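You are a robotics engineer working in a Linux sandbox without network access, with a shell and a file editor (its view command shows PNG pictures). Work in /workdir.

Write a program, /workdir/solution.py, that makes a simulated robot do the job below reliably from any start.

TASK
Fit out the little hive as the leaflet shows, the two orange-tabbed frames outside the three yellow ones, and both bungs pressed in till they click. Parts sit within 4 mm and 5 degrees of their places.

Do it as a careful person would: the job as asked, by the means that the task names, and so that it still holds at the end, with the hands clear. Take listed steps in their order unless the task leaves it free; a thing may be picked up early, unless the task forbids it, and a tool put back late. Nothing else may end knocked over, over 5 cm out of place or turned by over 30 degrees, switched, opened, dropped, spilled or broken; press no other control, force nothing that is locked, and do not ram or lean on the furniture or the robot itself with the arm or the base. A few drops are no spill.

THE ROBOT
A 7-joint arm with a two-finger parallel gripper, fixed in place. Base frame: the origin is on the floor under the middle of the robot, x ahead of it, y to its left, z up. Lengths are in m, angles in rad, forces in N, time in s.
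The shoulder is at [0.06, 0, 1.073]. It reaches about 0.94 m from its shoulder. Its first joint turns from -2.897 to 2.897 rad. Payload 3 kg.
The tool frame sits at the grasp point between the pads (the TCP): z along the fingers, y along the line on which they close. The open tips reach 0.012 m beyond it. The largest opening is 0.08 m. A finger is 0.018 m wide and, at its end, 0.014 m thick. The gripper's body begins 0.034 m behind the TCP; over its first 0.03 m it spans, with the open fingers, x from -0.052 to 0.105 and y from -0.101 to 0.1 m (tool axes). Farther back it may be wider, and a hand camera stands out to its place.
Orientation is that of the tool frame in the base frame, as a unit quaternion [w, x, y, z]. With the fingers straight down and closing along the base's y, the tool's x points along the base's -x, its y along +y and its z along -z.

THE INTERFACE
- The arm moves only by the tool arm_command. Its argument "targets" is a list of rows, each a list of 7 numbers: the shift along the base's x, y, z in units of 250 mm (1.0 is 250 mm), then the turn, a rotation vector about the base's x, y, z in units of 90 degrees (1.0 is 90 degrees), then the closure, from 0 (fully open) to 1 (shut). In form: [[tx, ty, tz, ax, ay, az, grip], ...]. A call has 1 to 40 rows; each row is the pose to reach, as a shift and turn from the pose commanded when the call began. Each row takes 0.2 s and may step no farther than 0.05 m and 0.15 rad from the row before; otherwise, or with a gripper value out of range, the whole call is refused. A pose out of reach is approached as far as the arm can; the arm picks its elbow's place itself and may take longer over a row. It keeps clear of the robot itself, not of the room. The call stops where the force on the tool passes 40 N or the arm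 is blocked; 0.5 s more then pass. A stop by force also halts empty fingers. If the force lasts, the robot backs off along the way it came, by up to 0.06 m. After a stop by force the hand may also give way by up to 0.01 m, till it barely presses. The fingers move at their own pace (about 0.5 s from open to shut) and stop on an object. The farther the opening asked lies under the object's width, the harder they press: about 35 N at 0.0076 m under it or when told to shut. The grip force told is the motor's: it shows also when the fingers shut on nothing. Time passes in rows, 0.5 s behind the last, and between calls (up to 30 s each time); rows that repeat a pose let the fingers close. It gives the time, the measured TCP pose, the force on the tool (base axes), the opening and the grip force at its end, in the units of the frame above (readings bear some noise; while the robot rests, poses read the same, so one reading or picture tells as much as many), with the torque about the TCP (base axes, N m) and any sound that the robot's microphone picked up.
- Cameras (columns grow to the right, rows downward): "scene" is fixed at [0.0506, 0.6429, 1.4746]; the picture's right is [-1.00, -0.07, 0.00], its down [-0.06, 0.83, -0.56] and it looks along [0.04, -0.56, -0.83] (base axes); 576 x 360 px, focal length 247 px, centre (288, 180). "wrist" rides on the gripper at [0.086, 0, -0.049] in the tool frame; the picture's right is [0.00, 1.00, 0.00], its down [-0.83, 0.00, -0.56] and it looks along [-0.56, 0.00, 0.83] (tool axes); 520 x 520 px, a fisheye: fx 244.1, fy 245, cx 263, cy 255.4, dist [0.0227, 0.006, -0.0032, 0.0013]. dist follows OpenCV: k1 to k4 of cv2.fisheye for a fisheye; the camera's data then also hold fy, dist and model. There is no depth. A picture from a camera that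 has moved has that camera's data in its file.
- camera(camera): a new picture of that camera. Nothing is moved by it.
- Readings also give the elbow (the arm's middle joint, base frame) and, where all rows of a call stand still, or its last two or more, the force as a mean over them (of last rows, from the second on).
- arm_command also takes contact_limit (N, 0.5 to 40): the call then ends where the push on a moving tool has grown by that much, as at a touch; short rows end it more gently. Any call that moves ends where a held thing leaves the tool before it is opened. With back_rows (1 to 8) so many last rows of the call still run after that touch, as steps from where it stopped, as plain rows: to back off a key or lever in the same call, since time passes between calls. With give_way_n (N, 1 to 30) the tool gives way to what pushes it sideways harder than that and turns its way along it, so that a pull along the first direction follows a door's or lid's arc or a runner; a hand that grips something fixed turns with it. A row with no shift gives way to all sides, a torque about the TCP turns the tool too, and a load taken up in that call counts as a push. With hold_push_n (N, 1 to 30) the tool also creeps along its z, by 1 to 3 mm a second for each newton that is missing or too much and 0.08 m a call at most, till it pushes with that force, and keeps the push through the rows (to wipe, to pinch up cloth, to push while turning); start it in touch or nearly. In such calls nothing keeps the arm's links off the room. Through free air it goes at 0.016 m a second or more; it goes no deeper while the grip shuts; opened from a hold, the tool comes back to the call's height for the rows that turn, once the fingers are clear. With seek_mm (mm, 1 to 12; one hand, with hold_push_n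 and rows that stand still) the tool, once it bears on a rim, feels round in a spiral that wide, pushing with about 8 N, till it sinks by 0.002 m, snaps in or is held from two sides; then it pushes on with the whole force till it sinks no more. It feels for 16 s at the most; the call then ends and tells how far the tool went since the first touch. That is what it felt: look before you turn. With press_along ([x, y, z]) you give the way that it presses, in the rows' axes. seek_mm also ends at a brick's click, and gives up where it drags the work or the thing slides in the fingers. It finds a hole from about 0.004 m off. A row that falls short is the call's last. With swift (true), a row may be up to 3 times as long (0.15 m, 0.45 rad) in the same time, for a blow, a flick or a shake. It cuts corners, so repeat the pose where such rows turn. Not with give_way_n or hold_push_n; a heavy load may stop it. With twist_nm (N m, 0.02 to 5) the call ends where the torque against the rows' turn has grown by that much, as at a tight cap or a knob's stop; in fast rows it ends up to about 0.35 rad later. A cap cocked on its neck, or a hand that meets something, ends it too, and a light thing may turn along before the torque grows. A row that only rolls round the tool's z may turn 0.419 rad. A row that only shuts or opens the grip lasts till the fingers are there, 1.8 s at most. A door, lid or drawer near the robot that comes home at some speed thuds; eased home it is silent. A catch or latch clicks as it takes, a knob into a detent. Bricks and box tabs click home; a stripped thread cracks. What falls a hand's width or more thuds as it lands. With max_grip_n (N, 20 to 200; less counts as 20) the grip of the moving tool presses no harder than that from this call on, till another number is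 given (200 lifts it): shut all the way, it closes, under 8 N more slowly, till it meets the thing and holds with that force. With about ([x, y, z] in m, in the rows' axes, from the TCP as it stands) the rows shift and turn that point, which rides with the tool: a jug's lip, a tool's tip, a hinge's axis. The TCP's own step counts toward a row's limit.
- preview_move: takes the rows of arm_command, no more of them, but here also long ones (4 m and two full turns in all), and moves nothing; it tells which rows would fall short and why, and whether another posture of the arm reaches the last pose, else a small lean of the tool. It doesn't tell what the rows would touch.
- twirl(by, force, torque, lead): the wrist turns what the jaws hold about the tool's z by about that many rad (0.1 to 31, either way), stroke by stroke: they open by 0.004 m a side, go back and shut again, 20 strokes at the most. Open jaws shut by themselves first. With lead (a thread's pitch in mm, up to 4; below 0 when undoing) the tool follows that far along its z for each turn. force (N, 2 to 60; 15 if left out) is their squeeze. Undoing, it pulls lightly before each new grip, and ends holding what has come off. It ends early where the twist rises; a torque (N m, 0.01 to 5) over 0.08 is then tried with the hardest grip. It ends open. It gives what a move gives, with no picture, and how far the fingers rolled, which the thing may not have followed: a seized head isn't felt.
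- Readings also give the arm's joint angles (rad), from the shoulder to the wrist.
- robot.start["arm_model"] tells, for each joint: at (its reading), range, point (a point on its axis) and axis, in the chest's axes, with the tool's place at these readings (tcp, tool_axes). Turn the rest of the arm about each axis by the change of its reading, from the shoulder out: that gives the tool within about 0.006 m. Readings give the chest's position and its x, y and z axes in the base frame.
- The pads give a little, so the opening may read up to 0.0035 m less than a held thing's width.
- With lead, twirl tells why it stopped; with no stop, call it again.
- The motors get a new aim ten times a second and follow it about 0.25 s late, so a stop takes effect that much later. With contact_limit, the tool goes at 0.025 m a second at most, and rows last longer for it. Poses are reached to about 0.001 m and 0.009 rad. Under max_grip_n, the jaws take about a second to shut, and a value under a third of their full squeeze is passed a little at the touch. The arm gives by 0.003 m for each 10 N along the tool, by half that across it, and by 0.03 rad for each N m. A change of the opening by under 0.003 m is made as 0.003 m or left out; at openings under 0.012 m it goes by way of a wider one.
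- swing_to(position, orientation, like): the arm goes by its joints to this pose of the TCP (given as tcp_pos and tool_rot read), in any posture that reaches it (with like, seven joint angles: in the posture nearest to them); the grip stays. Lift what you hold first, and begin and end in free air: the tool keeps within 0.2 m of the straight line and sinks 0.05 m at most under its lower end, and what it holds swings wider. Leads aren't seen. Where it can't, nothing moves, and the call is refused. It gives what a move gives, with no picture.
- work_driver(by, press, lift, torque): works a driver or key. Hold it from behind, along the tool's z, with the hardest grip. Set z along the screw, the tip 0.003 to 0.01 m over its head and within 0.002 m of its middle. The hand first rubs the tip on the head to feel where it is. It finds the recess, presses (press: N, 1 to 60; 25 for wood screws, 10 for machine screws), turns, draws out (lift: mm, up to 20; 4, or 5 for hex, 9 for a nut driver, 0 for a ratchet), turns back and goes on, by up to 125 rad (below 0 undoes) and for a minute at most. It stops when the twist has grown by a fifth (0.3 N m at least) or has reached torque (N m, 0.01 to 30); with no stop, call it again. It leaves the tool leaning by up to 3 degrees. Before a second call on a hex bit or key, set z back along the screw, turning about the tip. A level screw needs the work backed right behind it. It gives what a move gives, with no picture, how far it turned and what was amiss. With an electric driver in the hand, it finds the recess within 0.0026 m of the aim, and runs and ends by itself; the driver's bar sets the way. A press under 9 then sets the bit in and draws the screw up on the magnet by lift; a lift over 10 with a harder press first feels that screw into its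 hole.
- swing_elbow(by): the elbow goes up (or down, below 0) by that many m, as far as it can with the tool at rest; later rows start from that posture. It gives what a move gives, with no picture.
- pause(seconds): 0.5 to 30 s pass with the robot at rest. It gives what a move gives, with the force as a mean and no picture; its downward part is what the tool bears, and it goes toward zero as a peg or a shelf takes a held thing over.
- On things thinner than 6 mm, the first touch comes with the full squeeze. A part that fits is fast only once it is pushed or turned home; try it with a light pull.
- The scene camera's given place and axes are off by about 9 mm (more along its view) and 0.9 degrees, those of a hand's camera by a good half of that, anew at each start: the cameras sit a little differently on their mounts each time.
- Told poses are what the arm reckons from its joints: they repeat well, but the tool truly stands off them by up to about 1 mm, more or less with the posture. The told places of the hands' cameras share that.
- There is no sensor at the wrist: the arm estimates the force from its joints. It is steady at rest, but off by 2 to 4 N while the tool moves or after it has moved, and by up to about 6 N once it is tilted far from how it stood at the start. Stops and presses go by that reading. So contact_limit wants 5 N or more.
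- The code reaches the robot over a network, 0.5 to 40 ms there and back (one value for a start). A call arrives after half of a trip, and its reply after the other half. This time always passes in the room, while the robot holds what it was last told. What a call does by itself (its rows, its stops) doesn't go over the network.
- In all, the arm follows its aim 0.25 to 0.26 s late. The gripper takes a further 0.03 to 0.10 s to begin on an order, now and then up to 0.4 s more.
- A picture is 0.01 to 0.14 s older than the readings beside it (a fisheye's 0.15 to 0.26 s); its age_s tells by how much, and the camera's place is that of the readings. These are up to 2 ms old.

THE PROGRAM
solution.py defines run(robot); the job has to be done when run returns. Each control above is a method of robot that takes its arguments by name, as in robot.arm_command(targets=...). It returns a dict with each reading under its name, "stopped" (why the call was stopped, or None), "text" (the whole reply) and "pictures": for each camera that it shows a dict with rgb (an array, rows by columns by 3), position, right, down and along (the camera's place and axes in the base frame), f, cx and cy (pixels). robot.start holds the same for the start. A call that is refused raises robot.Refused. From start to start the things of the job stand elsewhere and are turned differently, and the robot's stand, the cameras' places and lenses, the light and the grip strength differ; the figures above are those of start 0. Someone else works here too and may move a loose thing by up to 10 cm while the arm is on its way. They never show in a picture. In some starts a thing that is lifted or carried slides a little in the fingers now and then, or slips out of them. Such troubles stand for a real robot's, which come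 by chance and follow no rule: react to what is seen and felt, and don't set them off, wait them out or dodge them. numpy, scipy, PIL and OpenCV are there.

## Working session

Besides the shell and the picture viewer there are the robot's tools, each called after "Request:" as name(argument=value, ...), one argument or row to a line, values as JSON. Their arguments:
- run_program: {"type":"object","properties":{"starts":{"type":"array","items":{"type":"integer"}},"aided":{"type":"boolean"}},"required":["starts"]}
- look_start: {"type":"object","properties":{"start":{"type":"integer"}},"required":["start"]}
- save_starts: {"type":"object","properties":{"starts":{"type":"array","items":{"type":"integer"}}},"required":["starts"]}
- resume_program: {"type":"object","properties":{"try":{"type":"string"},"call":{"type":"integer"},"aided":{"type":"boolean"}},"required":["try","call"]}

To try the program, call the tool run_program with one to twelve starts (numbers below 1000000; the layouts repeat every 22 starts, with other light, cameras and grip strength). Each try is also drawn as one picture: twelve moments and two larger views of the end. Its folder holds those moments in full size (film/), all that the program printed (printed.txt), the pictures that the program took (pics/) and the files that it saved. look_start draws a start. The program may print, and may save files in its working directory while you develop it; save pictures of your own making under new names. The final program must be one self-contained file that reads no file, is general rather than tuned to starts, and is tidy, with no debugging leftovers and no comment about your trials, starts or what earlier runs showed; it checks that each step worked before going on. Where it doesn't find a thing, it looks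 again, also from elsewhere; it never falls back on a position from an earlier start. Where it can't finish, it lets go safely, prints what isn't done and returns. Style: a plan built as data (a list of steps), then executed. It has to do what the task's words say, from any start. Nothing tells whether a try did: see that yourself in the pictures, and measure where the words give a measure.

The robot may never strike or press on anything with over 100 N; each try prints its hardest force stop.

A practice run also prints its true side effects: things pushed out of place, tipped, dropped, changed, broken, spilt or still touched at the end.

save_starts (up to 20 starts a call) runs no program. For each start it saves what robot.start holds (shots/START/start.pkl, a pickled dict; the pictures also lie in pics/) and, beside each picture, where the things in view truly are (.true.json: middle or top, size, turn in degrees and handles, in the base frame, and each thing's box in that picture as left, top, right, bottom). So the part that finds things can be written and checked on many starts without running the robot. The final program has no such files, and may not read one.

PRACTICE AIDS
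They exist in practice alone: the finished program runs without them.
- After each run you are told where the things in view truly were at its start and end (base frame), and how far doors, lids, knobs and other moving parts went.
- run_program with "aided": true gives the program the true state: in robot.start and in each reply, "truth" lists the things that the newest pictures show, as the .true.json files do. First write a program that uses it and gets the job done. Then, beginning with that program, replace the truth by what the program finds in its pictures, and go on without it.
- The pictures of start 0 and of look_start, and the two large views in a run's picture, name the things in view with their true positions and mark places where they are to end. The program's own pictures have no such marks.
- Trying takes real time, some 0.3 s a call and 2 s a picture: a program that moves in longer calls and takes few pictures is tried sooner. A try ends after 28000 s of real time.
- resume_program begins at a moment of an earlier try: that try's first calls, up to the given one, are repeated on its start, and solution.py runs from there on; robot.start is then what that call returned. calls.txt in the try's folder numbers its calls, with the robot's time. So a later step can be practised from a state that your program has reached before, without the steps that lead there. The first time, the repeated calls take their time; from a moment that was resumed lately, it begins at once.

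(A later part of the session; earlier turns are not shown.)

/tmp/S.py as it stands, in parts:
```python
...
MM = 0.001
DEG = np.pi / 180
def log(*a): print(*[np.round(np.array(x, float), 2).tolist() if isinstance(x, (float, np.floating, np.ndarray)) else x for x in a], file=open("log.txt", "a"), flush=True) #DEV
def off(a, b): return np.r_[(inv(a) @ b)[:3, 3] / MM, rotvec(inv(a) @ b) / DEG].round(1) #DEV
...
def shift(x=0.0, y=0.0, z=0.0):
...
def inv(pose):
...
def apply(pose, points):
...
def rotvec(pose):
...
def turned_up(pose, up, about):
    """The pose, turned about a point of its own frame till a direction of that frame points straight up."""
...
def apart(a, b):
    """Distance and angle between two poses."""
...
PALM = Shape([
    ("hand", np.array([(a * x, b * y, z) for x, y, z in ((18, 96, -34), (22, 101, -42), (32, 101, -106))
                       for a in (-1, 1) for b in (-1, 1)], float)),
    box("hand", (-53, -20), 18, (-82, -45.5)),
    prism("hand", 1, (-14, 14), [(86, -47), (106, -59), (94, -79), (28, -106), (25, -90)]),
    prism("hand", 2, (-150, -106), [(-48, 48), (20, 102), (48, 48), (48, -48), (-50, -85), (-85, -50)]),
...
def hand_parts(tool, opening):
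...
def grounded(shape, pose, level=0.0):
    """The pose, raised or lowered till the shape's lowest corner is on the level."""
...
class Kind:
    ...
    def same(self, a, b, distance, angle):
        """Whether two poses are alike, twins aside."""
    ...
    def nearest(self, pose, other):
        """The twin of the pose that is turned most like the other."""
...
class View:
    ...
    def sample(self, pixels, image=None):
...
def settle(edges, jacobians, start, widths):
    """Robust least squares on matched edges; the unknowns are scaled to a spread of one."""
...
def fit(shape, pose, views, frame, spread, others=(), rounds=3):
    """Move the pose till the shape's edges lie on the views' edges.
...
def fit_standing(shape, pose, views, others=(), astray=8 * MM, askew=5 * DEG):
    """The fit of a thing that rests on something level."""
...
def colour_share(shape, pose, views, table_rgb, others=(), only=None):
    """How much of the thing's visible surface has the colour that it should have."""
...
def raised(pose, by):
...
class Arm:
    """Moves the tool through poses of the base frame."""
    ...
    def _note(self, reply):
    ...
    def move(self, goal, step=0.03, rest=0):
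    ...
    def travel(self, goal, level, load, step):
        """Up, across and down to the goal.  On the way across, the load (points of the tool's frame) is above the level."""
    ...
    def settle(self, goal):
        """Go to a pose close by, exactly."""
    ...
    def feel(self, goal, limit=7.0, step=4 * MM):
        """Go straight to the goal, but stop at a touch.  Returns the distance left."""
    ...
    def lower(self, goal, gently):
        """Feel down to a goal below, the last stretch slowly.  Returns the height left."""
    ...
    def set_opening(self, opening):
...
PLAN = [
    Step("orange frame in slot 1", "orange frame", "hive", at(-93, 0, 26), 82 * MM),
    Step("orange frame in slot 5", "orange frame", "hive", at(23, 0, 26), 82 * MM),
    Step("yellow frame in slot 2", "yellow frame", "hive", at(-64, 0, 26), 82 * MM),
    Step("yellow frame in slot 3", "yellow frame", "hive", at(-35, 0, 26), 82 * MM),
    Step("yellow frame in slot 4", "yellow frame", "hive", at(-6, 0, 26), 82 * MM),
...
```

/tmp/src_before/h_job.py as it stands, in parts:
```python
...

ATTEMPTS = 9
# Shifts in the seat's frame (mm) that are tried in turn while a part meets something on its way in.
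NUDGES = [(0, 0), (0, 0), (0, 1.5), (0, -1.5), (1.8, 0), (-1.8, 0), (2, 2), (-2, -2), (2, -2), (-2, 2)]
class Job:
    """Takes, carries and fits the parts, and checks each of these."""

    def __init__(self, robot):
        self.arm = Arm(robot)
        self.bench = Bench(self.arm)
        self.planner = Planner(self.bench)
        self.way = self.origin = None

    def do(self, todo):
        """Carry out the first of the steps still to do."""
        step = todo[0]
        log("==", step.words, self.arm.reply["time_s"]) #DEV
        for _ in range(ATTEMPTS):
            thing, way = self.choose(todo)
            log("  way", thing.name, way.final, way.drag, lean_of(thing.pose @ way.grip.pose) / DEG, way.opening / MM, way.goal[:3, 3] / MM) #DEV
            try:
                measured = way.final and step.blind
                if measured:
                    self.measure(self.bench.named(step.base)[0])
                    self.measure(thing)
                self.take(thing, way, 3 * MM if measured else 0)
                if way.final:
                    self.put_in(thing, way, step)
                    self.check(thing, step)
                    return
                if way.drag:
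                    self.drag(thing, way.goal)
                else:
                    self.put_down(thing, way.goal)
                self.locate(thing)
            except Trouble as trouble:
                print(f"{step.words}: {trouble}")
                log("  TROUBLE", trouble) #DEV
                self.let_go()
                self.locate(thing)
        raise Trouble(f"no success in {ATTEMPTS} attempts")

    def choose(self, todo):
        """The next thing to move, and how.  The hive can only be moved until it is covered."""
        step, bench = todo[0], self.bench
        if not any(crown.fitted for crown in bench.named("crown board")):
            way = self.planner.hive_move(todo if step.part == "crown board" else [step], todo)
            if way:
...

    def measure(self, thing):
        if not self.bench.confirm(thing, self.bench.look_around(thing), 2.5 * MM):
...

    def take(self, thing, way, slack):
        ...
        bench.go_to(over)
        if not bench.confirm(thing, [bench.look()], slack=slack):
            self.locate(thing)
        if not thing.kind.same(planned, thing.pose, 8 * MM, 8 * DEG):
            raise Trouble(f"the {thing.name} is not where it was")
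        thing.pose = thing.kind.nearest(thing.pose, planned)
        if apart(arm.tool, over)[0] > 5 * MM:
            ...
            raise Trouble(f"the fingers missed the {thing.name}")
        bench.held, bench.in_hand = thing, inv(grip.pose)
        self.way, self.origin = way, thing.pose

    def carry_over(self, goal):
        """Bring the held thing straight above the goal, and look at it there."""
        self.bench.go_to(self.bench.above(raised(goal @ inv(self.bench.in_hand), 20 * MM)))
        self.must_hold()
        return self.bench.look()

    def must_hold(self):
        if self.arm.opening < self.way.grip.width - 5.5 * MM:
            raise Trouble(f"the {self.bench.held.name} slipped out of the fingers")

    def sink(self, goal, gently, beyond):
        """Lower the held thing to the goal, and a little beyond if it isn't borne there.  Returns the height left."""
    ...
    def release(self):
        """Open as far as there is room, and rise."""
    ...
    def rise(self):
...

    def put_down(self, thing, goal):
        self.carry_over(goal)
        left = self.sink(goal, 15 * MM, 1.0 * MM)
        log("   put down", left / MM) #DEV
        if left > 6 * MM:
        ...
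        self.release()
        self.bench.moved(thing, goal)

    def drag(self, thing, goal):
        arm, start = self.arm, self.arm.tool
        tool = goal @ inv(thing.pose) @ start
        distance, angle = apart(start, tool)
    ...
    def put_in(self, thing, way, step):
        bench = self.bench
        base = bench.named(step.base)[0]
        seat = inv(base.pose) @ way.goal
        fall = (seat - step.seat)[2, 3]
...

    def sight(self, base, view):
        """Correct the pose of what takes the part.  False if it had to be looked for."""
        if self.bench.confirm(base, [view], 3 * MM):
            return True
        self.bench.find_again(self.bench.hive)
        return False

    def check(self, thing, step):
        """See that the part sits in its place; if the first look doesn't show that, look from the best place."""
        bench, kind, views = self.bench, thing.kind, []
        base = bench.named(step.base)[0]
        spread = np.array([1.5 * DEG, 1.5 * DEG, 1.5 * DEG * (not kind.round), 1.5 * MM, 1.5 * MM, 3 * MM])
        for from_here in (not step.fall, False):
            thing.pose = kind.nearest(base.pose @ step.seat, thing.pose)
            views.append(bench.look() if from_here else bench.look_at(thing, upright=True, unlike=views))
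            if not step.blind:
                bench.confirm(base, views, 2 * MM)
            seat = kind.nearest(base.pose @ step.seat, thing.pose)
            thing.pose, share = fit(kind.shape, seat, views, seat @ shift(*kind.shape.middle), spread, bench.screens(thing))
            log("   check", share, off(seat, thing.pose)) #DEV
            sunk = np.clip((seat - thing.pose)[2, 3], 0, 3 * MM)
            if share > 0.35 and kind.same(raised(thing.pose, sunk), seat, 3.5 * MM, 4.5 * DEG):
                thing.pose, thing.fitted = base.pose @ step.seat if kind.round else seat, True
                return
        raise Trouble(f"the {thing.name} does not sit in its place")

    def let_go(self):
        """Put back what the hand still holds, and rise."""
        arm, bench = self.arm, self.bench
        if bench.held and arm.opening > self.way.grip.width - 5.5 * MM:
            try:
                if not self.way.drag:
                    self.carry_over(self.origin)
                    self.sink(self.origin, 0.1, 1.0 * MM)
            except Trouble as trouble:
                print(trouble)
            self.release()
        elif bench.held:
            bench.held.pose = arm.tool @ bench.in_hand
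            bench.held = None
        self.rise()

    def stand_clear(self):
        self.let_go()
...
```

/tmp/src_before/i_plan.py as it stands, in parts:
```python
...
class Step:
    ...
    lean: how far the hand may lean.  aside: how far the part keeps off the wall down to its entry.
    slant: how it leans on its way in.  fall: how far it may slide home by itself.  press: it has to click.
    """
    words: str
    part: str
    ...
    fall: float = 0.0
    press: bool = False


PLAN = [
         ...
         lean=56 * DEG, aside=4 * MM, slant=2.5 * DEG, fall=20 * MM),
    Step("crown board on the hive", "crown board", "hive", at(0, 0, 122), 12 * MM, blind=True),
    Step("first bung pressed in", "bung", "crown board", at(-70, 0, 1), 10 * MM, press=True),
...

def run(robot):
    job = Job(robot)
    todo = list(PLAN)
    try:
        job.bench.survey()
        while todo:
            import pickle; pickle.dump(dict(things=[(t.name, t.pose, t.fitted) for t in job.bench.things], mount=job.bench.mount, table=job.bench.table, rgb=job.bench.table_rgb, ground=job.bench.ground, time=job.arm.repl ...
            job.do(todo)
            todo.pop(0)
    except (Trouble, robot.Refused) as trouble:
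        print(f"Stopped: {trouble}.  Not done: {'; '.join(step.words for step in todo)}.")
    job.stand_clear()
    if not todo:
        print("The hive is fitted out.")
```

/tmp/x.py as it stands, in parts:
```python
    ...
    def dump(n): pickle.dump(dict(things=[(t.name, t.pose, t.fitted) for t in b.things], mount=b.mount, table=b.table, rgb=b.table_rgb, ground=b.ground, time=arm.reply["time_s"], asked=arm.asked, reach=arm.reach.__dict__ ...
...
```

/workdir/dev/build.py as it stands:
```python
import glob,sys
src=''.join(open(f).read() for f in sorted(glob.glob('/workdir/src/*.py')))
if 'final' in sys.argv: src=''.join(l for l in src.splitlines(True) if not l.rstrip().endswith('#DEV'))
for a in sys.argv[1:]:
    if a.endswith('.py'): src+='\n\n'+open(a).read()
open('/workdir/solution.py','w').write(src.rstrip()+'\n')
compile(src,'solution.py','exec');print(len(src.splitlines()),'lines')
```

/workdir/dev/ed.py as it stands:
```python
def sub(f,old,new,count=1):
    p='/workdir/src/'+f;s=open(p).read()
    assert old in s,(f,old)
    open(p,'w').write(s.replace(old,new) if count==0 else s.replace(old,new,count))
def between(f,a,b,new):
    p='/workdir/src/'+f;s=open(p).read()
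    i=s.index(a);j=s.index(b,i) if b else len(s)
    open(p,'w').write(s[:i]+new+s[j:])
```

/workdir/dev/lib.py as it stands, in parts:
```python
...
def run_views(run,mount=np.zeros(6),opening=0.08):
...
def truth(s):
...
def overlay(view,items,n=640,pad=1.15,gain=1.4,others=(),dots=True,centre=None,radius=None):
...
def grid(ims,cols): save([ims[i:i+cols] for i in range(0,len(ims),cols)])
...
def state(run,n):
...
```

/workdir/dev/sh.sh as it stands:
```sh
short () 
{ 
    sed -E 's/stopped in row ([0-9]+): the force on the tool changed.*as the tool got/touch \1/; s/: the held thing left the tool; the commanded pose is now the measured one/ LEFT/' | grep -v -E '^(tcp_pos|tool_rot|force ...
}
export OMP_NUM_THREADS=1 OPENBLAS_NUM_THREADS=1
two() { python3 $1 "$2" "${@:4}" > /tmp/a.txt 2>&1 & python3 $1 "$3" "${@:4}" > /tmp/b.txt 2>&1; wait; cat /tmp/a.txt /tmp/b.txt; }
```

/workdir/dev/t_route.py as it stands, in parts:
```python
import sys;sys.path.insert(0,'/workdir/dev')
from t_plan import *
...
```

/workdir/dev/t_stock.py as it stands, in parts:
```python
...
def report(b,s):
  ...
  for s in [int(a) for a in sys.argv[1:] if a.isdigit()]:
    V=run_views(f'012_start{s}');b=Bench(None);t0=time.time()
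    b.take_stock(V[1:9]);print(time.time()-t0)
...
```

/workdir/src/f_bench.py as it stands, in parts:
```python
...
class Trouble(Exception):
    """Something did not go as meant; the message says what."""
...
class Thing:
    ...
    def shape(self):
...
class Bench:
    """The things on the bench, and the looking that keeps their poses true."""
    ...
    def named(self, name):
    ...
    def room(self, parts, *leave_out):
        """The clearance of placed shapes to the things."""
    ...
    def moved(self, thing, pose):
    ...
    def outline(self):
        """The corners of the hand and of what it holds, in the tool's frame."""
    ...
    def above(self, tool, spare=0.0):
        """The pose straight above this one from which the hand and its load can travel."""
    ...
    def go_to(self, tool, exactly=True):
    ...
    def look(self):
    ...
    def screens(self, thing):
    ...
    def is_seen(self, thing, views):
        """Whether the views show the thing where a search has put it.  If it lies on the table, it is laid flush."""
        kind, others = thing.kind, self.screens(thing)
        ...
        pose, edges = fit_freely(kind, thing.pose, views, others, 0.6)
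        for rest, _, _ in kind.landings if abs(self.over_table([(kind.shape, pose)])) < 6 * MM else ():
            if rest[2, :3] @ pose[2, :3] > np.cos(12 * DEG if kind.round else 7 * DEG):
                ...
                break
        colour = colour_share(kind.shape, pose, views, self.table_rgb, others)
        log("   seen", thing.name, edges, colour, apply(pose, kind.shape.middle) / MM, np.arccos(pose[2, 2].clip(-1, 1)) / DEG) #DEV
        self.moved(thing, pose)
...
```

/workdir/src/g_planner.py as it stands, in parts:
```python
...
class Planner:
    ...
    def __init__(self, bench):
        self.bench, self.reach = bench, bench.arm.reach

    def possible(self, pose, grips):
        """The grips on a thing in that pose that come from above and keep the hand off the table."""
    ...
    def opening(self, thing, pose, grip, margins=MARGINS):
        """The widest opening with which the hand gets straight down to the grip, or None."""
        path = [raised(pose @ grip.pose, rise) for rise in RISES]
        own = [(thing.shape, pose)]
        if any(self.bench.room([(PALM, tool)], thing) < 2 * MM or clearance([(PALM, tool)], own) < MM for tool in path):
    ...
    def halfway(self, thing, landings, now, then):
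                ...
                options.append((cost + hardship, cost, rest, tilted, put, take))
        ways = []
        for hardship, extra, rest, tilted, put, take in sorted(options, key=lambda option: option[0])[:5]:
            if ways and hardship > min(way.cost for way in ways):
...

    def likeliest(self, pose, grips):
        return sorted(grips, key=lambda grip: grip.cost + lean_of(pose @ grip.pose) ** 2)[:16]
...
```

```bash
cd /workdir; . dev/sh.sh; cat > /tmp/e.py <<'E'
import sys;sys.path.insert(0,'/workdir/dev')
from ed import *
between('g_planner.py','''        ways = []
        for hardship, extra''','    def likeliest(','''        for _, extra, rest, tilted, put, take in sorted(options, key=lambda option: option[0])[:5]:
            ways = []
            for cost, spot in self.spots(thing, rest, 2500 if thing.big else 400):
                free = [grip for grip in take if self.bench.room([(PALM, spot @ grip.pose)], thing) > 8 * MM]
                onward = free and self.best(thing, spot, [(spot, 0)], free)
                way = onward and self.to_spot(thing, spot @ inv(rest) @ tilted, put)
                if way:
                    ways.append(replace(way, rest=spot, cost=way.cost + extra + cost + onward.cost))
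                    if len(ways) == 8:
                        break
            if ways:
                return min(ways, key=lambda way: way.cost)
        return None

''')
between('h_job.py','ATTEMPTS = 9','# Shifts','ATTEMPTS = 14\n')
between('h_job.py','    def __init__(self, robot):','    def measure(','''    def __init__(self, robot):
        self.arm = Arm(robot)
        self.bench = Bench(self.arm)
        self.planner = Planner(self.bench)
        self.way = self.origin = None
        self.done = {}

    def todo(self):
        return [step for step in PLAN if step not in self.done]

    def base(self, step):
        return self.bench.named(step.base)[0]

    def do(self, step):
        """Carry out a step, unless earlier ones turn out to want doing again."""
        log("==", step.words, self.arm.reply["time_s"]) #DEV
        if step.covers and not self.review():
            return
        for _ in range(ATTEMPTS):
            thing, way = self.choose(step)
            log("  way", thing.name, way.final, way.drag, lean_of(thing.pose @ way.grip.pose) / DEG, lean_of(way.goal @ way.grip.pose) / DEG, way.grip.width / MM, way.opening / MM, way.goal[:3, 3] / MM, np.arccos(way.goal[2, 2].clip(-1, 1)) / DEG, way.grip in thing.kind.grips) #DEV
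            try:
                self.bring(thing, way, step)
            except Trouble as trouble:
                print(f"{step.words}: {trouble}")
                log("  TROUBLE", trouble) #DEV
                self.recover(thing)
                if thing.name == step.part and not step.press and self.near_seat(thing, step):
                    self.check(thing, step)
            if step in self.done:
                return
        raise Trouble(f"no success in {ATTEMPTS} attempts")

    def choose(self, step):
        """The next thing to move, and how.  The hive can only be moved until it is covered."""
        bench, todo = self.bench, self.todo()
        if not any(done.covers for done in self.done):
            way = self.planner.hive_move(todo if step.covers else [step], todo)
            if way:
                return bench.hive, way
        for look_again in (False, True):
            loose = [thing for thing in bench.named(step.part) if not thing.fitted]
            if not loose:
                loose = [Thing(step.part, raised(bench.hive.pose, 0))]
                bench.find_again(loose[0])
                bench.things += loose
            elif look_again:
                bench.find_again(loose[0])
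            ways = [(thing, way) for thing in loose for way in [self.planner.next_move(thing, step)] if way]
            if ways:
                return min(ways, key=lambda pair: (pair[0].tilt < 5 * DEG, not pair[1].final, pair[1].cost))
        raise Trouble(f"there is no way to bring the {step.part} to its place")

    def bring(self, thing, way, step):
        measured = way.final and step.blind
        if measured:
            self.measure(self.base(step))
            self.measure(thing)
        self.take(thing, way, 3 * MM if measured else 0)
        if way.final:
            self.put_in(thing, way, step)
            if not self.check(thing, step):
                raise Trouble(f"the {thing.name} does not sit in its place")
        else:
            (self.drag if way.drag else self.put_down)(thing, way)
            self.locate(thing)

    def locate(self, thing):
        if not self.bench.confirm(thing, [self.bench.look_at(thing)]):
            self.bench.find_again(thing)

''')
sub('h_job.py','''        bench.held, bench.in_hand = thing, inv(grip.pose)
        self.way, self.origin = way, thing.pose
''','''        bench.held, bench.in_hand = thing, inv(grip.pose)
        self.way, self.origin = way, thing.pose
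        out = self.planner.way_out(thing, hand_parts(tool, grip.width))
        if out is not None:
            log("   out", out[:3, 3] / MM) #DEV
            arm.feel(out @ arm.tool, 15.0)
            self.must_hold()
''')
sub('h_job.py','''        if not bench.confirm(thing, [bench.look()], slack=slack):
            self.locate(thing)
        if not thing.kind.same(planned, thing.pose, 8 * MM, 8 * DEG):
            raise Trouble(f"the {thing.name} is not where it was")
''','''        if not bench.confirm(thing, [bench.look()], slack=slack) and not bench.confirm(thing, [bench.look_at(thing)]):
            raise Lost(f"the {thing.name} is not where it was")
        if not thing.kind.same(planned, thing.pose, 8 * MM, 8 * DEG):
            raise Trouble(f"the {thing.name} has shifted")
''')
sub('h_job.py','''            raise Trouble(f"the {self.bench.held.name} slipped out of the fingers")''','''            raise Lost(f"the {self.bench.held.name} slipped out of the fingers")''')
sub('h_job.py','''        if self.arm.opening < self.way.grip.width - 5.5 * MM:
''','''        if not self.holds():
''')
sub('h_job.py','''    def must_hold(self):''','''    def holds(self):
        return self.arm.opening > max(self.way.grip.width - 5.5 * MM, 1.2 * MM)

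    def must_hold(self):''')
sub('h_job.py','''    def put_down(self, thing, goal):
        self.carry_over(goal)
        left = self.sink(goal, 15 * MM, 1.0 * MM)
''','''    def put_down(self, thing, way):
        self.carry_over(way.goal)
        left = self.sink(way.goal, 15 * MM, 1.0 * MM)
''')
sub('h_job.py','''        self.bench.moved(thing, goal)

    def drag(self, thing, goal):
        arm, start = self.arm, self.arm.tool
''','''        self.bench.moved(thing, way.rest)

    def drag(self, thing, way):
        arm, start, goal = self.arm, self.arm.tool, way.goal
''')
sub('h_job.py','''        base = bench.named(step.base)[0]
        seat = inv(base.pose) @ way.goal''','''        base = self.base(step)
        seat = inv(base.pose) @ way.goal''')
between('h_job.py','    def sight(','    def stand_clear','''    def sight(self, base, view):
        """Correct the pose of what takes the part.  False if it had to be looked for."""
        hive = self.bench.hive
        if any(self.bench.confirm(thing, [view], 3 * MM) for thing in dict.fromkeys([base, hive])):
            return True
        self.bench.find_again(hive)
        return False

    def near_seat(self, thing, step):
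        return thing.kind.same(thing.pose, self.base(step).pose @ step.seat, 5 * MM, 6 * DEG)

    def sits(self, thing, step, views):
        """Whether the views show the thing in the step's seat."""
        kind = thing.kind
        seat = kind.nearest(self.base(step).pose @ step.seat, thing.pose)
        spread = np.array([1.5 * DEG, 1.5 * DEG, 1.5 * DEG * (not kind.round), 1.5 * MM, 1.5 * MM, 3 * MM])
        pose, share = fit(kind.shape, seat, views, seat @ shift(*kind.shape.middle), spread, self.bench.screens(thing))
        log("   sits", thing.name, share, off(seat, pose)) #DEV
        sunk = np.clip((seat - pose)[2, 3], 0, 3 * MM)
        thing.pose = seat
        return share > 0.35 and kind.same(raised(pose, sunk), seat, 3.5 * MM, 4.5 * DEG)

    def check(self, thing, step):
        """See that the part sits in its place; if the first look doesn't show that, look from the best place."""
        bench, views = self.bench, []
        thing.pose = thing.kind.nearest(self.base(step).pose @ step.seat, thing.pose)
        for from_here in (not step.fall, False):
            views.append(bench.look() if from_here else bench.look_at(thing, upright=True, unlike=views))
            if not step.blind:
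                bench.confirm(self.base(step), views, 2 * MM)
            if self.sits(thing, step, views):
                self.done[step], thing.fitted = thing, True
                return True
        return False

    def review(self):
        """Before the hive is covered: whether all its parts still sit.  The steps of the others are to do again."""
        bench, count = self.bench, len(self.done)
        views = bench.look_around(bench.hive)
        if not bench.confirm(bench.hive, views):
            bench.find_again(bench.hive)
            views = bench.look_around(bench.hive)
        for step, thing in list(self.done.items()):
            if not self.sits(thing, step, views) and not self.check(thing, step):
                print(f"{step.words}: the {thing.name} has left its place")
                del self.done[step]
                thing.fitted = False
                bench.find_again(thing)
        return len(self.done) == count

    def let_go(self):
        """Put back what the hand still holds, and rise with open fingers."""
        arm, bench = self.arm, self.bench
        if bench.held and self.holds() and not self.way.drag:
            try:
                self.carry_over(self.origin)
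                self.sink(self.origin, 0.1, 1.0 * MM)
            except Trouble as trouble:
                print(trouble)
        if bench.held and self.holds():
            self.release()
        elif bench.held:
            bench.moved(bench.held, arm.tool @ bench.in_hand)
            bench.held = None
        self.rise()
        arm.asked = 0.08

    def recover(self, thing):
        """After trouble: free the hand and find out where the thing is now."""
        self.let_go()
        self.bench.find_again(thing, [self.origin] if thing is self.taken else [])

''')
sub('h_job.py','''        self.let_go()
        self.arm.asked = 0.08
        self.arm.move(raised''','''        self.let_go()
        self.arm.move(raised''')
E
python3 /tmp/e.py; cat src/h_job.py | sed -n 1,130p
```

```text
# ---------------------------------------------------------------- doing a step

ATTEMPTS = 14
# Shifts in the seat's frame (mm) that are tried in turn while a part meets something on its way in.
NUDGES = [(0, 0), (0, 0), (0, 1.5), (0, -1.5), (1.8, 0), (-1.8, 0), (2, 2), (-2, -2), (2, -2), (-2, 2)]


class Job:
    """Takes, carries and fits the parts, and checks each of these."""

    def __init__(self, robot):
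        self.arm = Arm(robot)
        self.bench = Bench(self.arm)
        self.planner = Planner(self.bench)
        self.way = self.origin = None
        self.done = {}

    def todo(self):
        return [step for step in PLAN if step not in self.done]

    def base(self, step):
        return self.bench.named(step.base)[0]

    def do(self, step):
        """Carry out a step, unless earlier ones turn out to want doing again."""
        log("==", step.words, self.arm.reply["time_s"]) #DEV
        if step.covers and not self.review():
            return
        for _ in range(ATTEMPTS):
            thing, way = self.choose(step)
            log("  way", thing.name, way.final, way.drag, lean_of(thing.pose @ way.grip.pose) / DEG, lean_of(way.goal @ way.grip.pose) / DEG, way.grip.width / MM, way.opening / MM, way.goal[:3, 3] / MM, np.arccos(way.goal[2, 2].clip(-1, 1)) / DEG, way.grip in thing.kind.grips) #DEV
            try:
                self.bring(thing, way, step)
            except Trouble as trouble:
                print(f"{step.words}: {trouble}")
                log("  TROUBLE", trouble) #DEV
                self.recover(thing)
                if thing.name == step.part and not step.press and self.near_seat(thing, step):
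                    self.check(thing, step)
            if step in self.done:
                return
        raise Trouble(f"no success in {ATTEMPTS} attempts")

    def choose(self, step):
        """The next thing to move, and how.  The hive can only be moved until it is covered."""
        bench, todo = self.bench, self.todo()
        if not any(done.covers for done in self.done):
            way = self.planner.hive_move(todo if step.covers else [step], todo)
            if way:
                return bench.hive, way
        for look_again in (False, True):
            loose = [thing for thing in bench.named(step.part) if not thing.fitted]
            if not loose:
                loose = [Thing(step.part, raised(bench.hive.pose, 0))]
                bench.find_again(loose[0])
                bench.things += loose
            elif look_again:
                bench.find_again(loose[0])
            ways = [(thing, way) for thing in loose for way in [self.planner.next_move(thing, step)] if way]
            if ways:
                return min(ways, key=lambda pair: (pair[0].tilt < 5 * DEG, not pair[1].final, pair[1].cost))
        raise Trouble(f"there is no way to bring the {step.part} to its place")

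    def bring(self, thing, way, step):
        measured = way.final and step.blind
        if measured:
            self.measure(self.base(step))
            self.measure(thing)
        self.take(thing, way, 3 * MM if measured else 0)
        if way.final:
            self.put_in(thing, way, step)
            if not self.check(thing, step):
                raise Trouble(f"the {thing.name} does not sit in its place")
        else:
            (self.drag if way.drag else self.put_down)(thing, way)
            self.locate(thing)

    def locate(self, thing):
        if not self.bench.confirm(thing, [self.bench.look_at(thing)]):
            self.bench.find_again(thing)

    def measure(self, thing):
        if not self.bench.confirm(thing, self.bench.look_around(thing), 2.5 * MM):
            self.bench.find_again(thing)
            raise Trouble(f"the {thing.name} was not where it had been")

    def take(self, thing, way, slack):
        arm, bench, grip = self.arm, self.bench, way.grip
        arm.asked, planned = way.opening, thing.pose
        over = bench.above(raised(thing.pose @ grip.pose, 50 * MM))
        bench.go_to(over)
        if not bench.confirm(thing, [bench.look()], slack=slack) and not bench.confirm(thing, [bench.look_at(thing)]):
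            raise Lost(f"the {thing.name} is not where it was")
        if not thing.kind.same(planned, thing.pose, 8 * MM, 8 * DEG):
            raise Trouble(f"the {thing.name} has shifted")
        thing.pose = thing.kind.nearest(thing.pose, planned)
        if apart(arm.tool, over)[0] > 5 * MM:
            bench.go_to(over)
        tool = thing.pose @ grip.pose
        arm.settle(raised(tool, arm.tool[2, 3] - tool[2, 3]))
        if arm.lower(tool, 25 * MM) > 3 * MM:
            log("   met at", off(tool, arm.tool), arm.reply["force"], arm.reply["wrist_torque"]) #DEV
            raise Trouble(f"the hand met something on its way to the {thing.name}")
        arm.set_opening(0.0 if grip.square else grip.width - 2.5 * MM)
        log("   grip", arm.opening / MM, arm.reply["grip_force"], off(tool, arm.tool)) #DEV
        if not -4.5 * MM < arm.opening - grip.width < 3 * MM:
            arm.set_opening(way.opening)
            raise Trouble(f"the fingers missed the {thing.name}")
        bench.held, bench.in_hand = thing, inv(grip.pose)
        self.way, self.origin = way, thing.pose
        out = self.planner.way_out(thing, hand_parts(tool, grip.width))
        if out is not None:
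            log("   out", out[:3, 3] / MM) #DEV
            arm.feel(out @ arm.tool, 15.0)
            self.must_hold()

    def carry_over(self, goal):
        """Bring the held thing straight above the goal, and look at it there."""
        self.bench.go_to(self.bench.above(raised(goal @ inv(self.bench.in_hand), 20 * MM)))
        self.must_hold()
        return self.bench.look()

    def holds(self):
        return self.arm.opening > max(self.way.grip.width - 5.5 * MM, 1.2 * MM)

    def must_hold(self):
        if not self.holds():
            raise Lost(f"the {self.bench.held.name} slipped out of the fingers")

    def sink(self, goal, gently, beyond):
```

```bash
cd /workdir; . dev/sh.sh; cat > /tmp/e.py <<'E'
import sys;sys.path.insert(0,'/workdir/dev')
from ed import *
sub('h_job.py','''    def __init__(self, robot):
        self.arm = Arm(robot)
        self.bench = Bench(self.arm)
        self.planner = Planner(self.bench)
        self.way = self.origin = None
        self.done = {}

    def todo(self):
        return [step for step in PLAN if step not in self.done]
''','''    def __init__(self, robot, plan):
        self.arm = Arm(robot)
        self.bench = Bench(self.arm)
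        self.planner = Planner(self.bench)
        self.plan, self.done = plan, {}
        self.taken = self.way = self.origin = None

    def todo(self):
        return [step for step in self.plan if step not in self.done]
''')
sub('h_job.py','''loose = [Thing(step.part, raised(bench.hive.pose, 0))]''','''loose = [Thing(step.part, bench.hive.pose)]''')
sub('h_job.py','''            elif look_again:
                bench.find_again(loose[0])
''','''            elif look_again:
                self.planner.failures.clear()
                bench.find_again(self.taken if self.taken in loose else loose[0])
''')
sub('h_job.py','(pair[0].tilt < 5 * DEG, not','(pair[0] is not self.taken, not')
between('h_job.py','    def bring(','    def carry_over','''    def bring(self, thing, way, step):
        """Move the thing that way, unless a last look shows that the way has to be planned anew."""
        measured = way.final and step.blind
        if measured and not (self.measure(self.base(step)) and self.measure(thing)):
            return
        if not self.hover(thing, way, 3 * MM if measured else 0):
            return
        self.take(thing, way)
        if way.final:
            self.put_in(thing, way, step)
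            if not self.check(thing, step):
                raise Trouble(f"the {thing.name} does not sit in its place")
        else:
            (self.drag if way.drag else self.put_down)(thing, way)
            self.locate(thing)

    def locate(self, thing):
        if not self.bench.confirm(thing, [self.bench.look_at(thing)]):
            self.bench.find_again(thing)

    def measure(self, thing):
        """Get the thing's pose as exactly as can be.  False if it had to be looked for."""
        if self.bench.confirm(thing, self.bench.look_around(thing), 2.5 * MM):
            return True
        self.bench.find_again(thing)
        return False

    def hover(self, thing, way, slack):
        """Go above the grip, and see whether the thing is still where the way was planned from."""
        arm, bench, planned = self.arm, self.bench, thing.pose
        arm.asked = way.opening
        over = bench.above(raised(thing.pose @ way.grip.pose, 50 * MM))
        bench.go_to(over)
        if not bench.confirm(thing, [bench.look()], slack=slack):
            self.locate(thing)
        if not thing.kind.same(planned, thing.pose, 8 * MM, 8 * DEG):
            return False
        thing.pose = thing.kind.nearest(thing.pose, planned)
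        if apart(arm.tool, over)[0] > 5 * MM:
            bench.go_to(over)
        return True

    def take(self, thing, way):
        arm, bench, grip = self.arm, self.bench, way.grip
        tool = thing.pose @ grip.pose
        self.taken, self.way, self.origin = thing, way, thing.pose
        arm.settle(raised(tool, arm.tool[2, 3] - tool[2, 3]))
        if arm.lower(tool, 25 * MM) > 3 * MM:
            log("   met at", off(tool, arm.tool), arm.reply["force"], arm.reply["wrist_torque"]) #DEV
            self.planner.failures.append(tool)
            raise Trouble(f"the hand met something on its way to the {thing.name}")
        arm.set_opening(0.0 if grip.square else grip.width - 2.5 * MM)
        log("   grip", arm.opening / MM, arm.reply["grip_force"], off(tool, arm.tool)) #DEV
        if not self.holds() or arm.opening > grip.width + 3 * MM:
            arm.set_opening(way.opening)
            self.planner.failures.append(tool)
            raise Trouble(f"the fingers missed the {thing.name}")
        bench.held, bench.in_hand = thing, inv(grip.pose)
        out = self.planner.way_out(thing, hand_parts(tool, grip.width))
        if out is not None:
            log("   out", out[:3, 3] / MM) #DEV
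            arm.feel(out @ arm.tool, 15.0)
            self.must_hold()

''')
sub('h_job.py','raise Lost(','raise Trouble(')
sub('h_job.py','self.way.grip.width - 5.5 * MM, 1.2 * MM)','self.way.grip.width - 5 * MM, 1.2 * MM)')
sub('g_planner.py','''        self.bench, self.reach = bench, bench.arm.reach
''','''        self.bench, self.reach = bench, bench.arm.reach
        self.failures = []
''')
sub('g_planner.py','''        """The widest opening with which the hand gets straight down to the grip, or None."""
        path = [raised(pose @ grip.pose, rise) for rise in RISES]
''','''        """The widest opening with which the hand gets straight down to the grip; None too if it has failed twice there."""
        path = [raised(pose @ grip.pose, rise) for rise in RISES]
        if sum(np.less(apart(path[0], failure), (8 * MM, 12 * DEG)).all() for failure in self.failures) > 1:
            return None
''')
between('f_bench.py','''        for rest, _, _ in kind.landings if''','''        colour = colour_share(kind.shape, pose, views, self.table_rgb, others)
        log("   seen"''','''        for rest in [raised(rest, self.table) for rest, _, _ in kind.landings] + self.slots(thing):
            level, lowest = (apply(one, kind.shape.corners)[:, 2].min() for one in (rest, pose))
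            if abs(level - lowest) < 5 * MM and rest[2, :3] @ pose[2, :3] > np.cos(12 * DEG if kind.round else 7 * DEG):
                flush = grounded(kind.shape, turned_up(pose, rest[2, :3], kind.shape.middle), level)
                flush, share = fit_standing(kind.shape, flush, views, others, 2 * MM, 2 * DEG * (not kind.round))
                if share > edges - 0.04:
                    pose, edges = flush, share
                break
''')
sub('f_bench.py','If it lies on the table, it is laid flush.','If it rests as usual, it is set level.')
sub('i_plan.py','''    press: bool = False
''','''    press: bool = False
    covers: bool = False
''')
sub('i_plan.py','''press: it has to click.
''','''press: it has to click.
    covers: it hides the parts that went in before.
''')
sub('i_plan.py','12 * MM, blind=True)','12 * MM, blind=True, covers=True)')
between('i_plan.py','def run(robot)',None,'''def run(robot):
    job = Job(robot, PLAN)
    try:
        job.bench.survey()
        for _ in range(2 * len(PLAN)):
            if job.todo():
                import pickle; pickle.dump(dict(things=[(t.name, t.pose, t.fitted) for t in job.bench.things], mount=job.bench.mount, table=job.bench.table, rgb=job.bench.table_rgb, ground=job.bench.ground, time=job.arm.reply["time_s"], asked=job.arm.asked, reach=job.arm.reach.__dict__), open(f"state{PLAN.index(job.todo()[0])}.pkl", "wb")) #DEV
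                job.do(job.todo()[0])
    except (Trouble, robot.Refused) as trouble:
        print(f"Stopped: {trouble}.")
    try:
        job.stand_clear()
    except (Trouble, robot.Refused) as trouble:
        print(f"The hand could not stand clear: {trouble}.")
    print(f"Not done: {'; '.join(step.words for step in job.todo())}." if job.todo() else "The hive is fitted out.")
''')
E
python3 /tmp/e.py; cat > /tmp/v.py <<'E'
import sys;sys.path.insert(0,'/workdir/dev')
from t_stock import *
S.log=lambda *a:print(*[np.round(x,2) if isinstance(x,(np.ndarray,float)) else x for x in a]) if 'se' in a[0] else None
for s in eval(sys.argv[1]):
    V=run_views(f'012_start{s}');b=Bench(None);t0=time.time()
    b.take_stock(V[1:9]);print(time.time()-t0)
    report(b,s)
E
two /tmp/v.py '[7,1,12,16]' '[21,8,11,20]' | sed -E 's/oran.*grid/../' | cut -c1-220
```

```text
   search gate [141.61 123.39  62.58  62.39  54.12  53.5   52.93  49.9 ] [[491.0, 149.0, 768.0]]
   seen gate 0.58 0.60280347 [490.52 149.62 768.57] 14.75
27.78452444076538
 => 7 table 0.7416 hive 2.2/0.0 crow 2.2/0.4 roof 1.6/0.1 .. 1.8/0.0 feed 1.6/0.1 floa 1.7/0.3 bung 2.1/0.0 bung 2.1/0.0 gate 2.6/7.3 hold 2.3/0.1  MISSING []
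   search gate [409.36 409.1  408.25 408.17 407.9  407.76 407.76 407.63] [[557.0, 32.0, 754.0]]
   seen gate 0.8 0.92866147 [557.04  32.01 754.45] 90.0
23.112541913986206
 => 1 table 0.7424 hive 3.6/0.0 crow 3.7/0.2 roof 3.3/0.4 .. 3.2/0.1 feed 3.1/0.1 floa 3.1/0.6 bung 3.7/0.0 bung 3.8/0.0 hold 5.0/0.3 gate 3.2/0.2  MISSING []
   search gate [421.01 420.72 420.46 420.31 419.86 419.63 371.66 283.93] [[492.0, 143.0, 749.0]]
   seen gate 0.77 0.9468833 [491.97 142.56 748.59] 61.0
25.807413339614868
 => 12 table 0.7396 hive 0.9/0.4 crow 0.8/0.1 roof 1.0/0.4 .. 1.3/0.1 feed 0.9/0.1 floa 1.5/0.3 bung 1.0/0.0 bung 1.1/0.0 hold 3.2/0.3 gate 0.6/0.0  MISSING []
   search gate [388.51 388.41 388.   387.99 387.66 386.77 208.83 197.11] [[453.0, 385.0, 756.0]]
   seen gate 0.78 0.933147 [452.64 385.53 754.88] 90.0
26.79010796546936
 => 16 table 0.7429 hive 3.4/0.1 crow 3.4/0.2 roof 2.9/0.1 .. 2.9/0.3 feed 3.0/0.4 floa 3.2/0.2 bung 3.4/0.0 bung 3.5/0.0 hold 4.0/0.1 gate 2.9/0.4  MISSING []
   search gate [448.55 448.07 447.99 447.98 447.66 447.44 265.34 225.04] [[479.0, 237.0, 749.0]]
   seen gate 0.76 0.9544207 [478.98 237.18 750.27] 66.01
27.469568490982056
 => 21 table 0.7412 hive 1.8/0.1 crow 2.1/0.1 roof 1.3/0.3 .. 1.4/0.1 feed 1.2/0.1 floa 1.3/0.9 bung 1.8/0.0 bung 1.8/0.0 hold 1.6/0.5 gate 0.7/8.7  MISSING []
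   search gate [484.28 483.75 483.38 482.41 482.34 471.7  324.42 293.44] [[589.0, 131.0, 754.0]]
   seen gate 0.78 0.9665273 [589.1  130.97 754.91] 90.0
22.98853087425232
 => 8 table 0.7429 hive 3.5/0.3 crow 3.7/0.6 roof 3.1/0.3 .. 3.0/0.1 feed 3.0/0.8 floa 3.5/0.4 bung 3.6/0.0 bung 3.6/0.0 hold 4.5/0.4 gate 3.0/0.4  MISSING []
   search gate [451.96 450.61 450.61 450.55 450.48 450.47 237.09 227.95] [[631.0, 58.0, 752.0]]
   seen gate 0.79 0.9402594 [630.82  57.81 751.51] 90.0
24.91797184944153
 => 11 table 0.7395 hive 1.0/0.2 crow 0.5/0.5 roof 0.6/0.1 .. 1.0/0.2 feed 0.9/0.1 floa 0.7/0.4 bung 1.0/0.0 bung 0.8/0.0 hold 2.4/0.1 gate 1.0/0.0  MISSING []
   search gate [401.15 400.99 400.69 399.91 399.86 399.31 202.46 196.98] [[385.0, 81.0, 754.0]]
   seen gate 0.78 0.88939583 [384.67  81.44 754.27] 90.0
26.599390029907227
 => 20 table 0.7423 hive 2.9/0.3 crow 3.0/0.5 roof 2.4/0.5 .. 2.9/0.2 feed 2.5/0.3 floa 2.7/0.2 bung 3.0/0.0 bung 3.2/0.0 hold 3.9/0.4 gate 2.4/0.5  MISSING []
```

```bash
cd /workdir; . dev/sh.sh; cat > /tmp/v.py <<'E'
import sys;sys.path.insert(0,'/workdir/dev')
from lib import *
ims=[];out=[]
for d in sorted(glob.glob('runs/01[689]_*')):
    r=d[5:]
    try: st=state(r,0) if os.path.exists(d+'/state0.pkl') else state(r,9)
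    except Exception as e: continue
    out.append((r,round(st['table']*1000-740,1),(st['mount'][3:]*1000).round(1).tolist()))
    if r in ('016_start8','016_start11','016_start1'):
        v=run_views(r,st['mount'])[2]
        v2=copy.copy(v);v2.shows=lambda p,o=():np.ones(len(p),bool)
        for sh,T in hand_parts(v.tool,.08)[1:]: ims.append(overlay(v2,[(sh,T)],n=300,radius=22,centre=(0,7,2)))
for o in out: print(o[0],o[1],end=' | ')
grid(ims,6)
E
python3 /tmp/v.py
```

```text
016_start1 -0.4 | 016_start10 -0.5 | 016_start11 -0.4 | 016_start12 0.0 | 016_start13 -0.7 | 016_start2 0.3 | 016_start3 -0.6 | 016_start4 -0.0 | 016_start5 -0.6 | 016_start6 -0.4 | 016_start8 -0.5 | 016_start9 0.0 | 018_start0 -0.2 | 018_start1 -0.9 | 018_start14 -0.4 | 018_start15 0.2 | 018_start16 0.1 | 018_start17 -0.1 | 018_start18 -0.1 | 018_start19 -0.0 | 018_start20 -0.2 | 018_start21 -0.4 | 018_start9 0.1 | 019_start1 -0.7 | 019_start13 -0.5 | 019_start16 0.3 | 019_start17 -0.3 | 019_start2 0.4 | 019_start3 -0.4 | 019_start4 0.6 | 019_start5 -0.7 | 019_start6 -0.1 | 019_start9 -0.1 | 
```

View /workdir/dev/m.png

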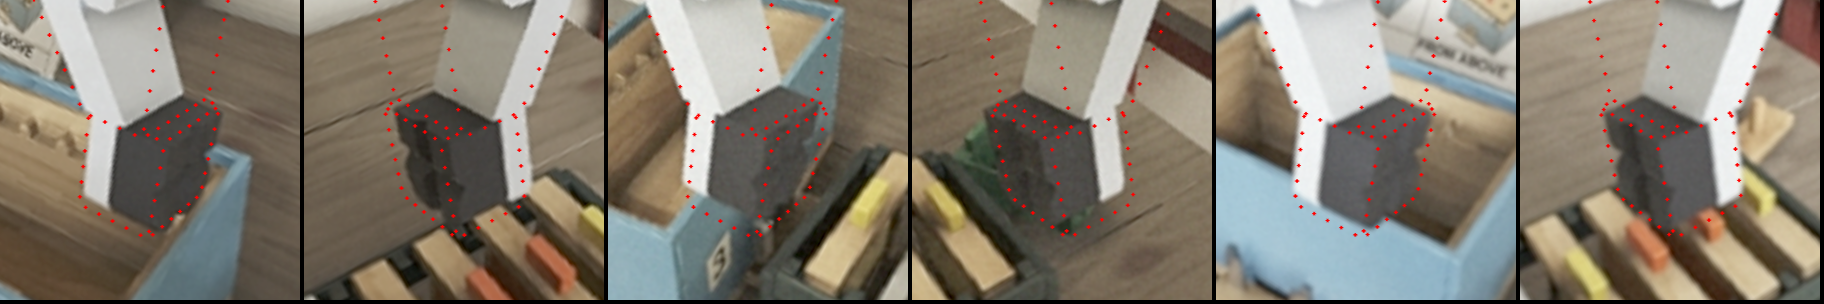

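```bash
cd /workdir; . dev/sh.sh; cat > dev/x_log.py <<'E'
import json, pickle
_look = Bench.look
def _look2(b):
    cam = b.arm.robot.camera
    got = {}
    class R:
        def camera(s, camera):
            got.update(cam(camera=camera)); return got
    real, b.arm.robot = b.arm.robot, R()
    try: v = _look(b)
    finally: b.arm.robot = real
    tr = got.get("truth") or []
    tr = tr["things"] if isinstance(tr, dict) and "things" in tr else tr
    b.truth = {**getattr(b, "truth", {}), **{n: [t for t in tr if t["name"] == n] for n in {t["name"] for t in tr}}}
    print(json.dumps(dict(t=got.get("time_s"), opening=v.opening, held=b.held and b.held.name, truth=tr, things=[(t.name, t.pose.round(5).tolist(), t.fitted) for t in b.things])), file=open("looks.jsonl", "a"))
    return v
Bench.look = _look2
_TN={'hive':'hive box','orange frame':'full comb frame','yellow frame':'wax sheet frame','grid':'queen excluder grid','feeder':'green feeder','float':'cork float','gate':'entrance gate','crown board':'crown board','bung':'red bung','roof':'hive roof'}
_again = Bench.find_again
def _again2(b, thing, hints=()):
    b.truth = {}
    first = sum(1 for _ in open("looks.jsonl"))
    try: _again(b, thing, hints)
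    finally:
        tt = [t for t in b.truth.get(_TN.get(thing.name), []) if all(np.linalg.norm(x.middle - t["centre"]) > .008 for x in b.named(thing.name) if x is not thing)]
        log("   TRUTH look", first, [(t["centre"], t["tilt"]) for t in tt], "hive frame", apply(inv(b.hive.pose), thing.middle) / MM)
Bench.find_again = _again2
_choose = Job.choose
def _choose2(j, step):
    b = j.bench; j.n = getattr(j, "n", 0) + 1
    if j.taken is not None and not j.taken.fitted:
        pickle.dump(dict(things=[(t.name, t.pose, t.fitted) for t in b.things], mount=b.mount, table=b.table, rgb=b.table_rgb, ground=b.ground, time=j.arm.reply["time_s"], asked=j.arm.asked, reach=j.arm.reach.__dict__, step=j.plan.index(step), taken=b.things.index(j.taken)), open(f"state{100 + j.n}.pkl", "wb"))
        log("  state", 100 + j.n)
    return _choose(j, step)
Job.choose = _choose2
E
cat > dev/x_slip.py <<'E'
import random
DROPS = 4
_carry = Job.carry_over
def _carry2(j, goal):
    b, arm = j.bench, j.arm
    if not hasattr(j, "drops"):
        j.rnd = random.Random(int(abs(b.hive.pose[0, 3]) * 1e7))
        j.drops = set(j.rnd.sample(POOL, DROPS))
    n = PLAN.index(j.todo()[0])
    if n in j.drops and apart(b.held.pose, goal)[0] > .03 and np.linalg.norm(arm.tool[:3, 3] - (j.origin @ j.way.grip.pose)[:3, 3]) < .01:
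        j.drops.remove(n)
        tool = b.above(raised(goal @ inv(b.in_hand), .02))
        got = []; real = arm.run; arm.run = lambda poses, **o: got.append(poses) or True
        arm.travel(tool, b.level(), b.outline(), 0.03); arm.run = real
        poses = got[0]; cut = j.rnd.randint(int(.2 * len(poses)), len(poses) - 1)
        if cut > 30:
            if not arm.run(poses[:cut - 20]): raise Trouble(arm.reply["stopped"])
            poses, cut = poses[cut - 20:], 20
        rows = [[*((p - arm.tool)[:3, 3] / 0.25), *(rotvec(p @ inv(arm.tool)) / (np.pi / 2)), 1 if i < cut else 1 - (j.way.grip.width + .010) / .08] for i, p in enumerate(poses[:min(cut + 2, len(poses))] + [poses[min(cut + 1, len(poses) - 1)]] * 3)]
        arm._note(arm.robot.arm_command(targets=np.round(rows, 5).tolist()))
        arm.move(raised(arm.tool, .03))
        arm.set_opening(0.0)
        log("  FORCED DROP", cut, len(poses), arm.opening / MM)
        raise Trouble("forced drop")
    return _carry(j, goal)
Job.carry_over = _carry2
_do = Job.do
def _do2(j, step):
    try: _do(j, step)
    except Trouble as t:
        print("GAVE UP", step.words, t); log("GAVE UP", t)
        j.let_go()
        j.plan = [s for s in j.plan if s is not step and s.base != step.part]
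        j.bad = getattr(j, "bad", 0) + 1
        if j.bad > 1: raise
Job.do = _do2
POOL = list(range(13))
ATTEMPTS = 8
E
cat dev/x_log.py dev/x_slip.py > /tmp/x.py; python3 dev/build.py /tmp/x.py
```

```text
2135 lines
```

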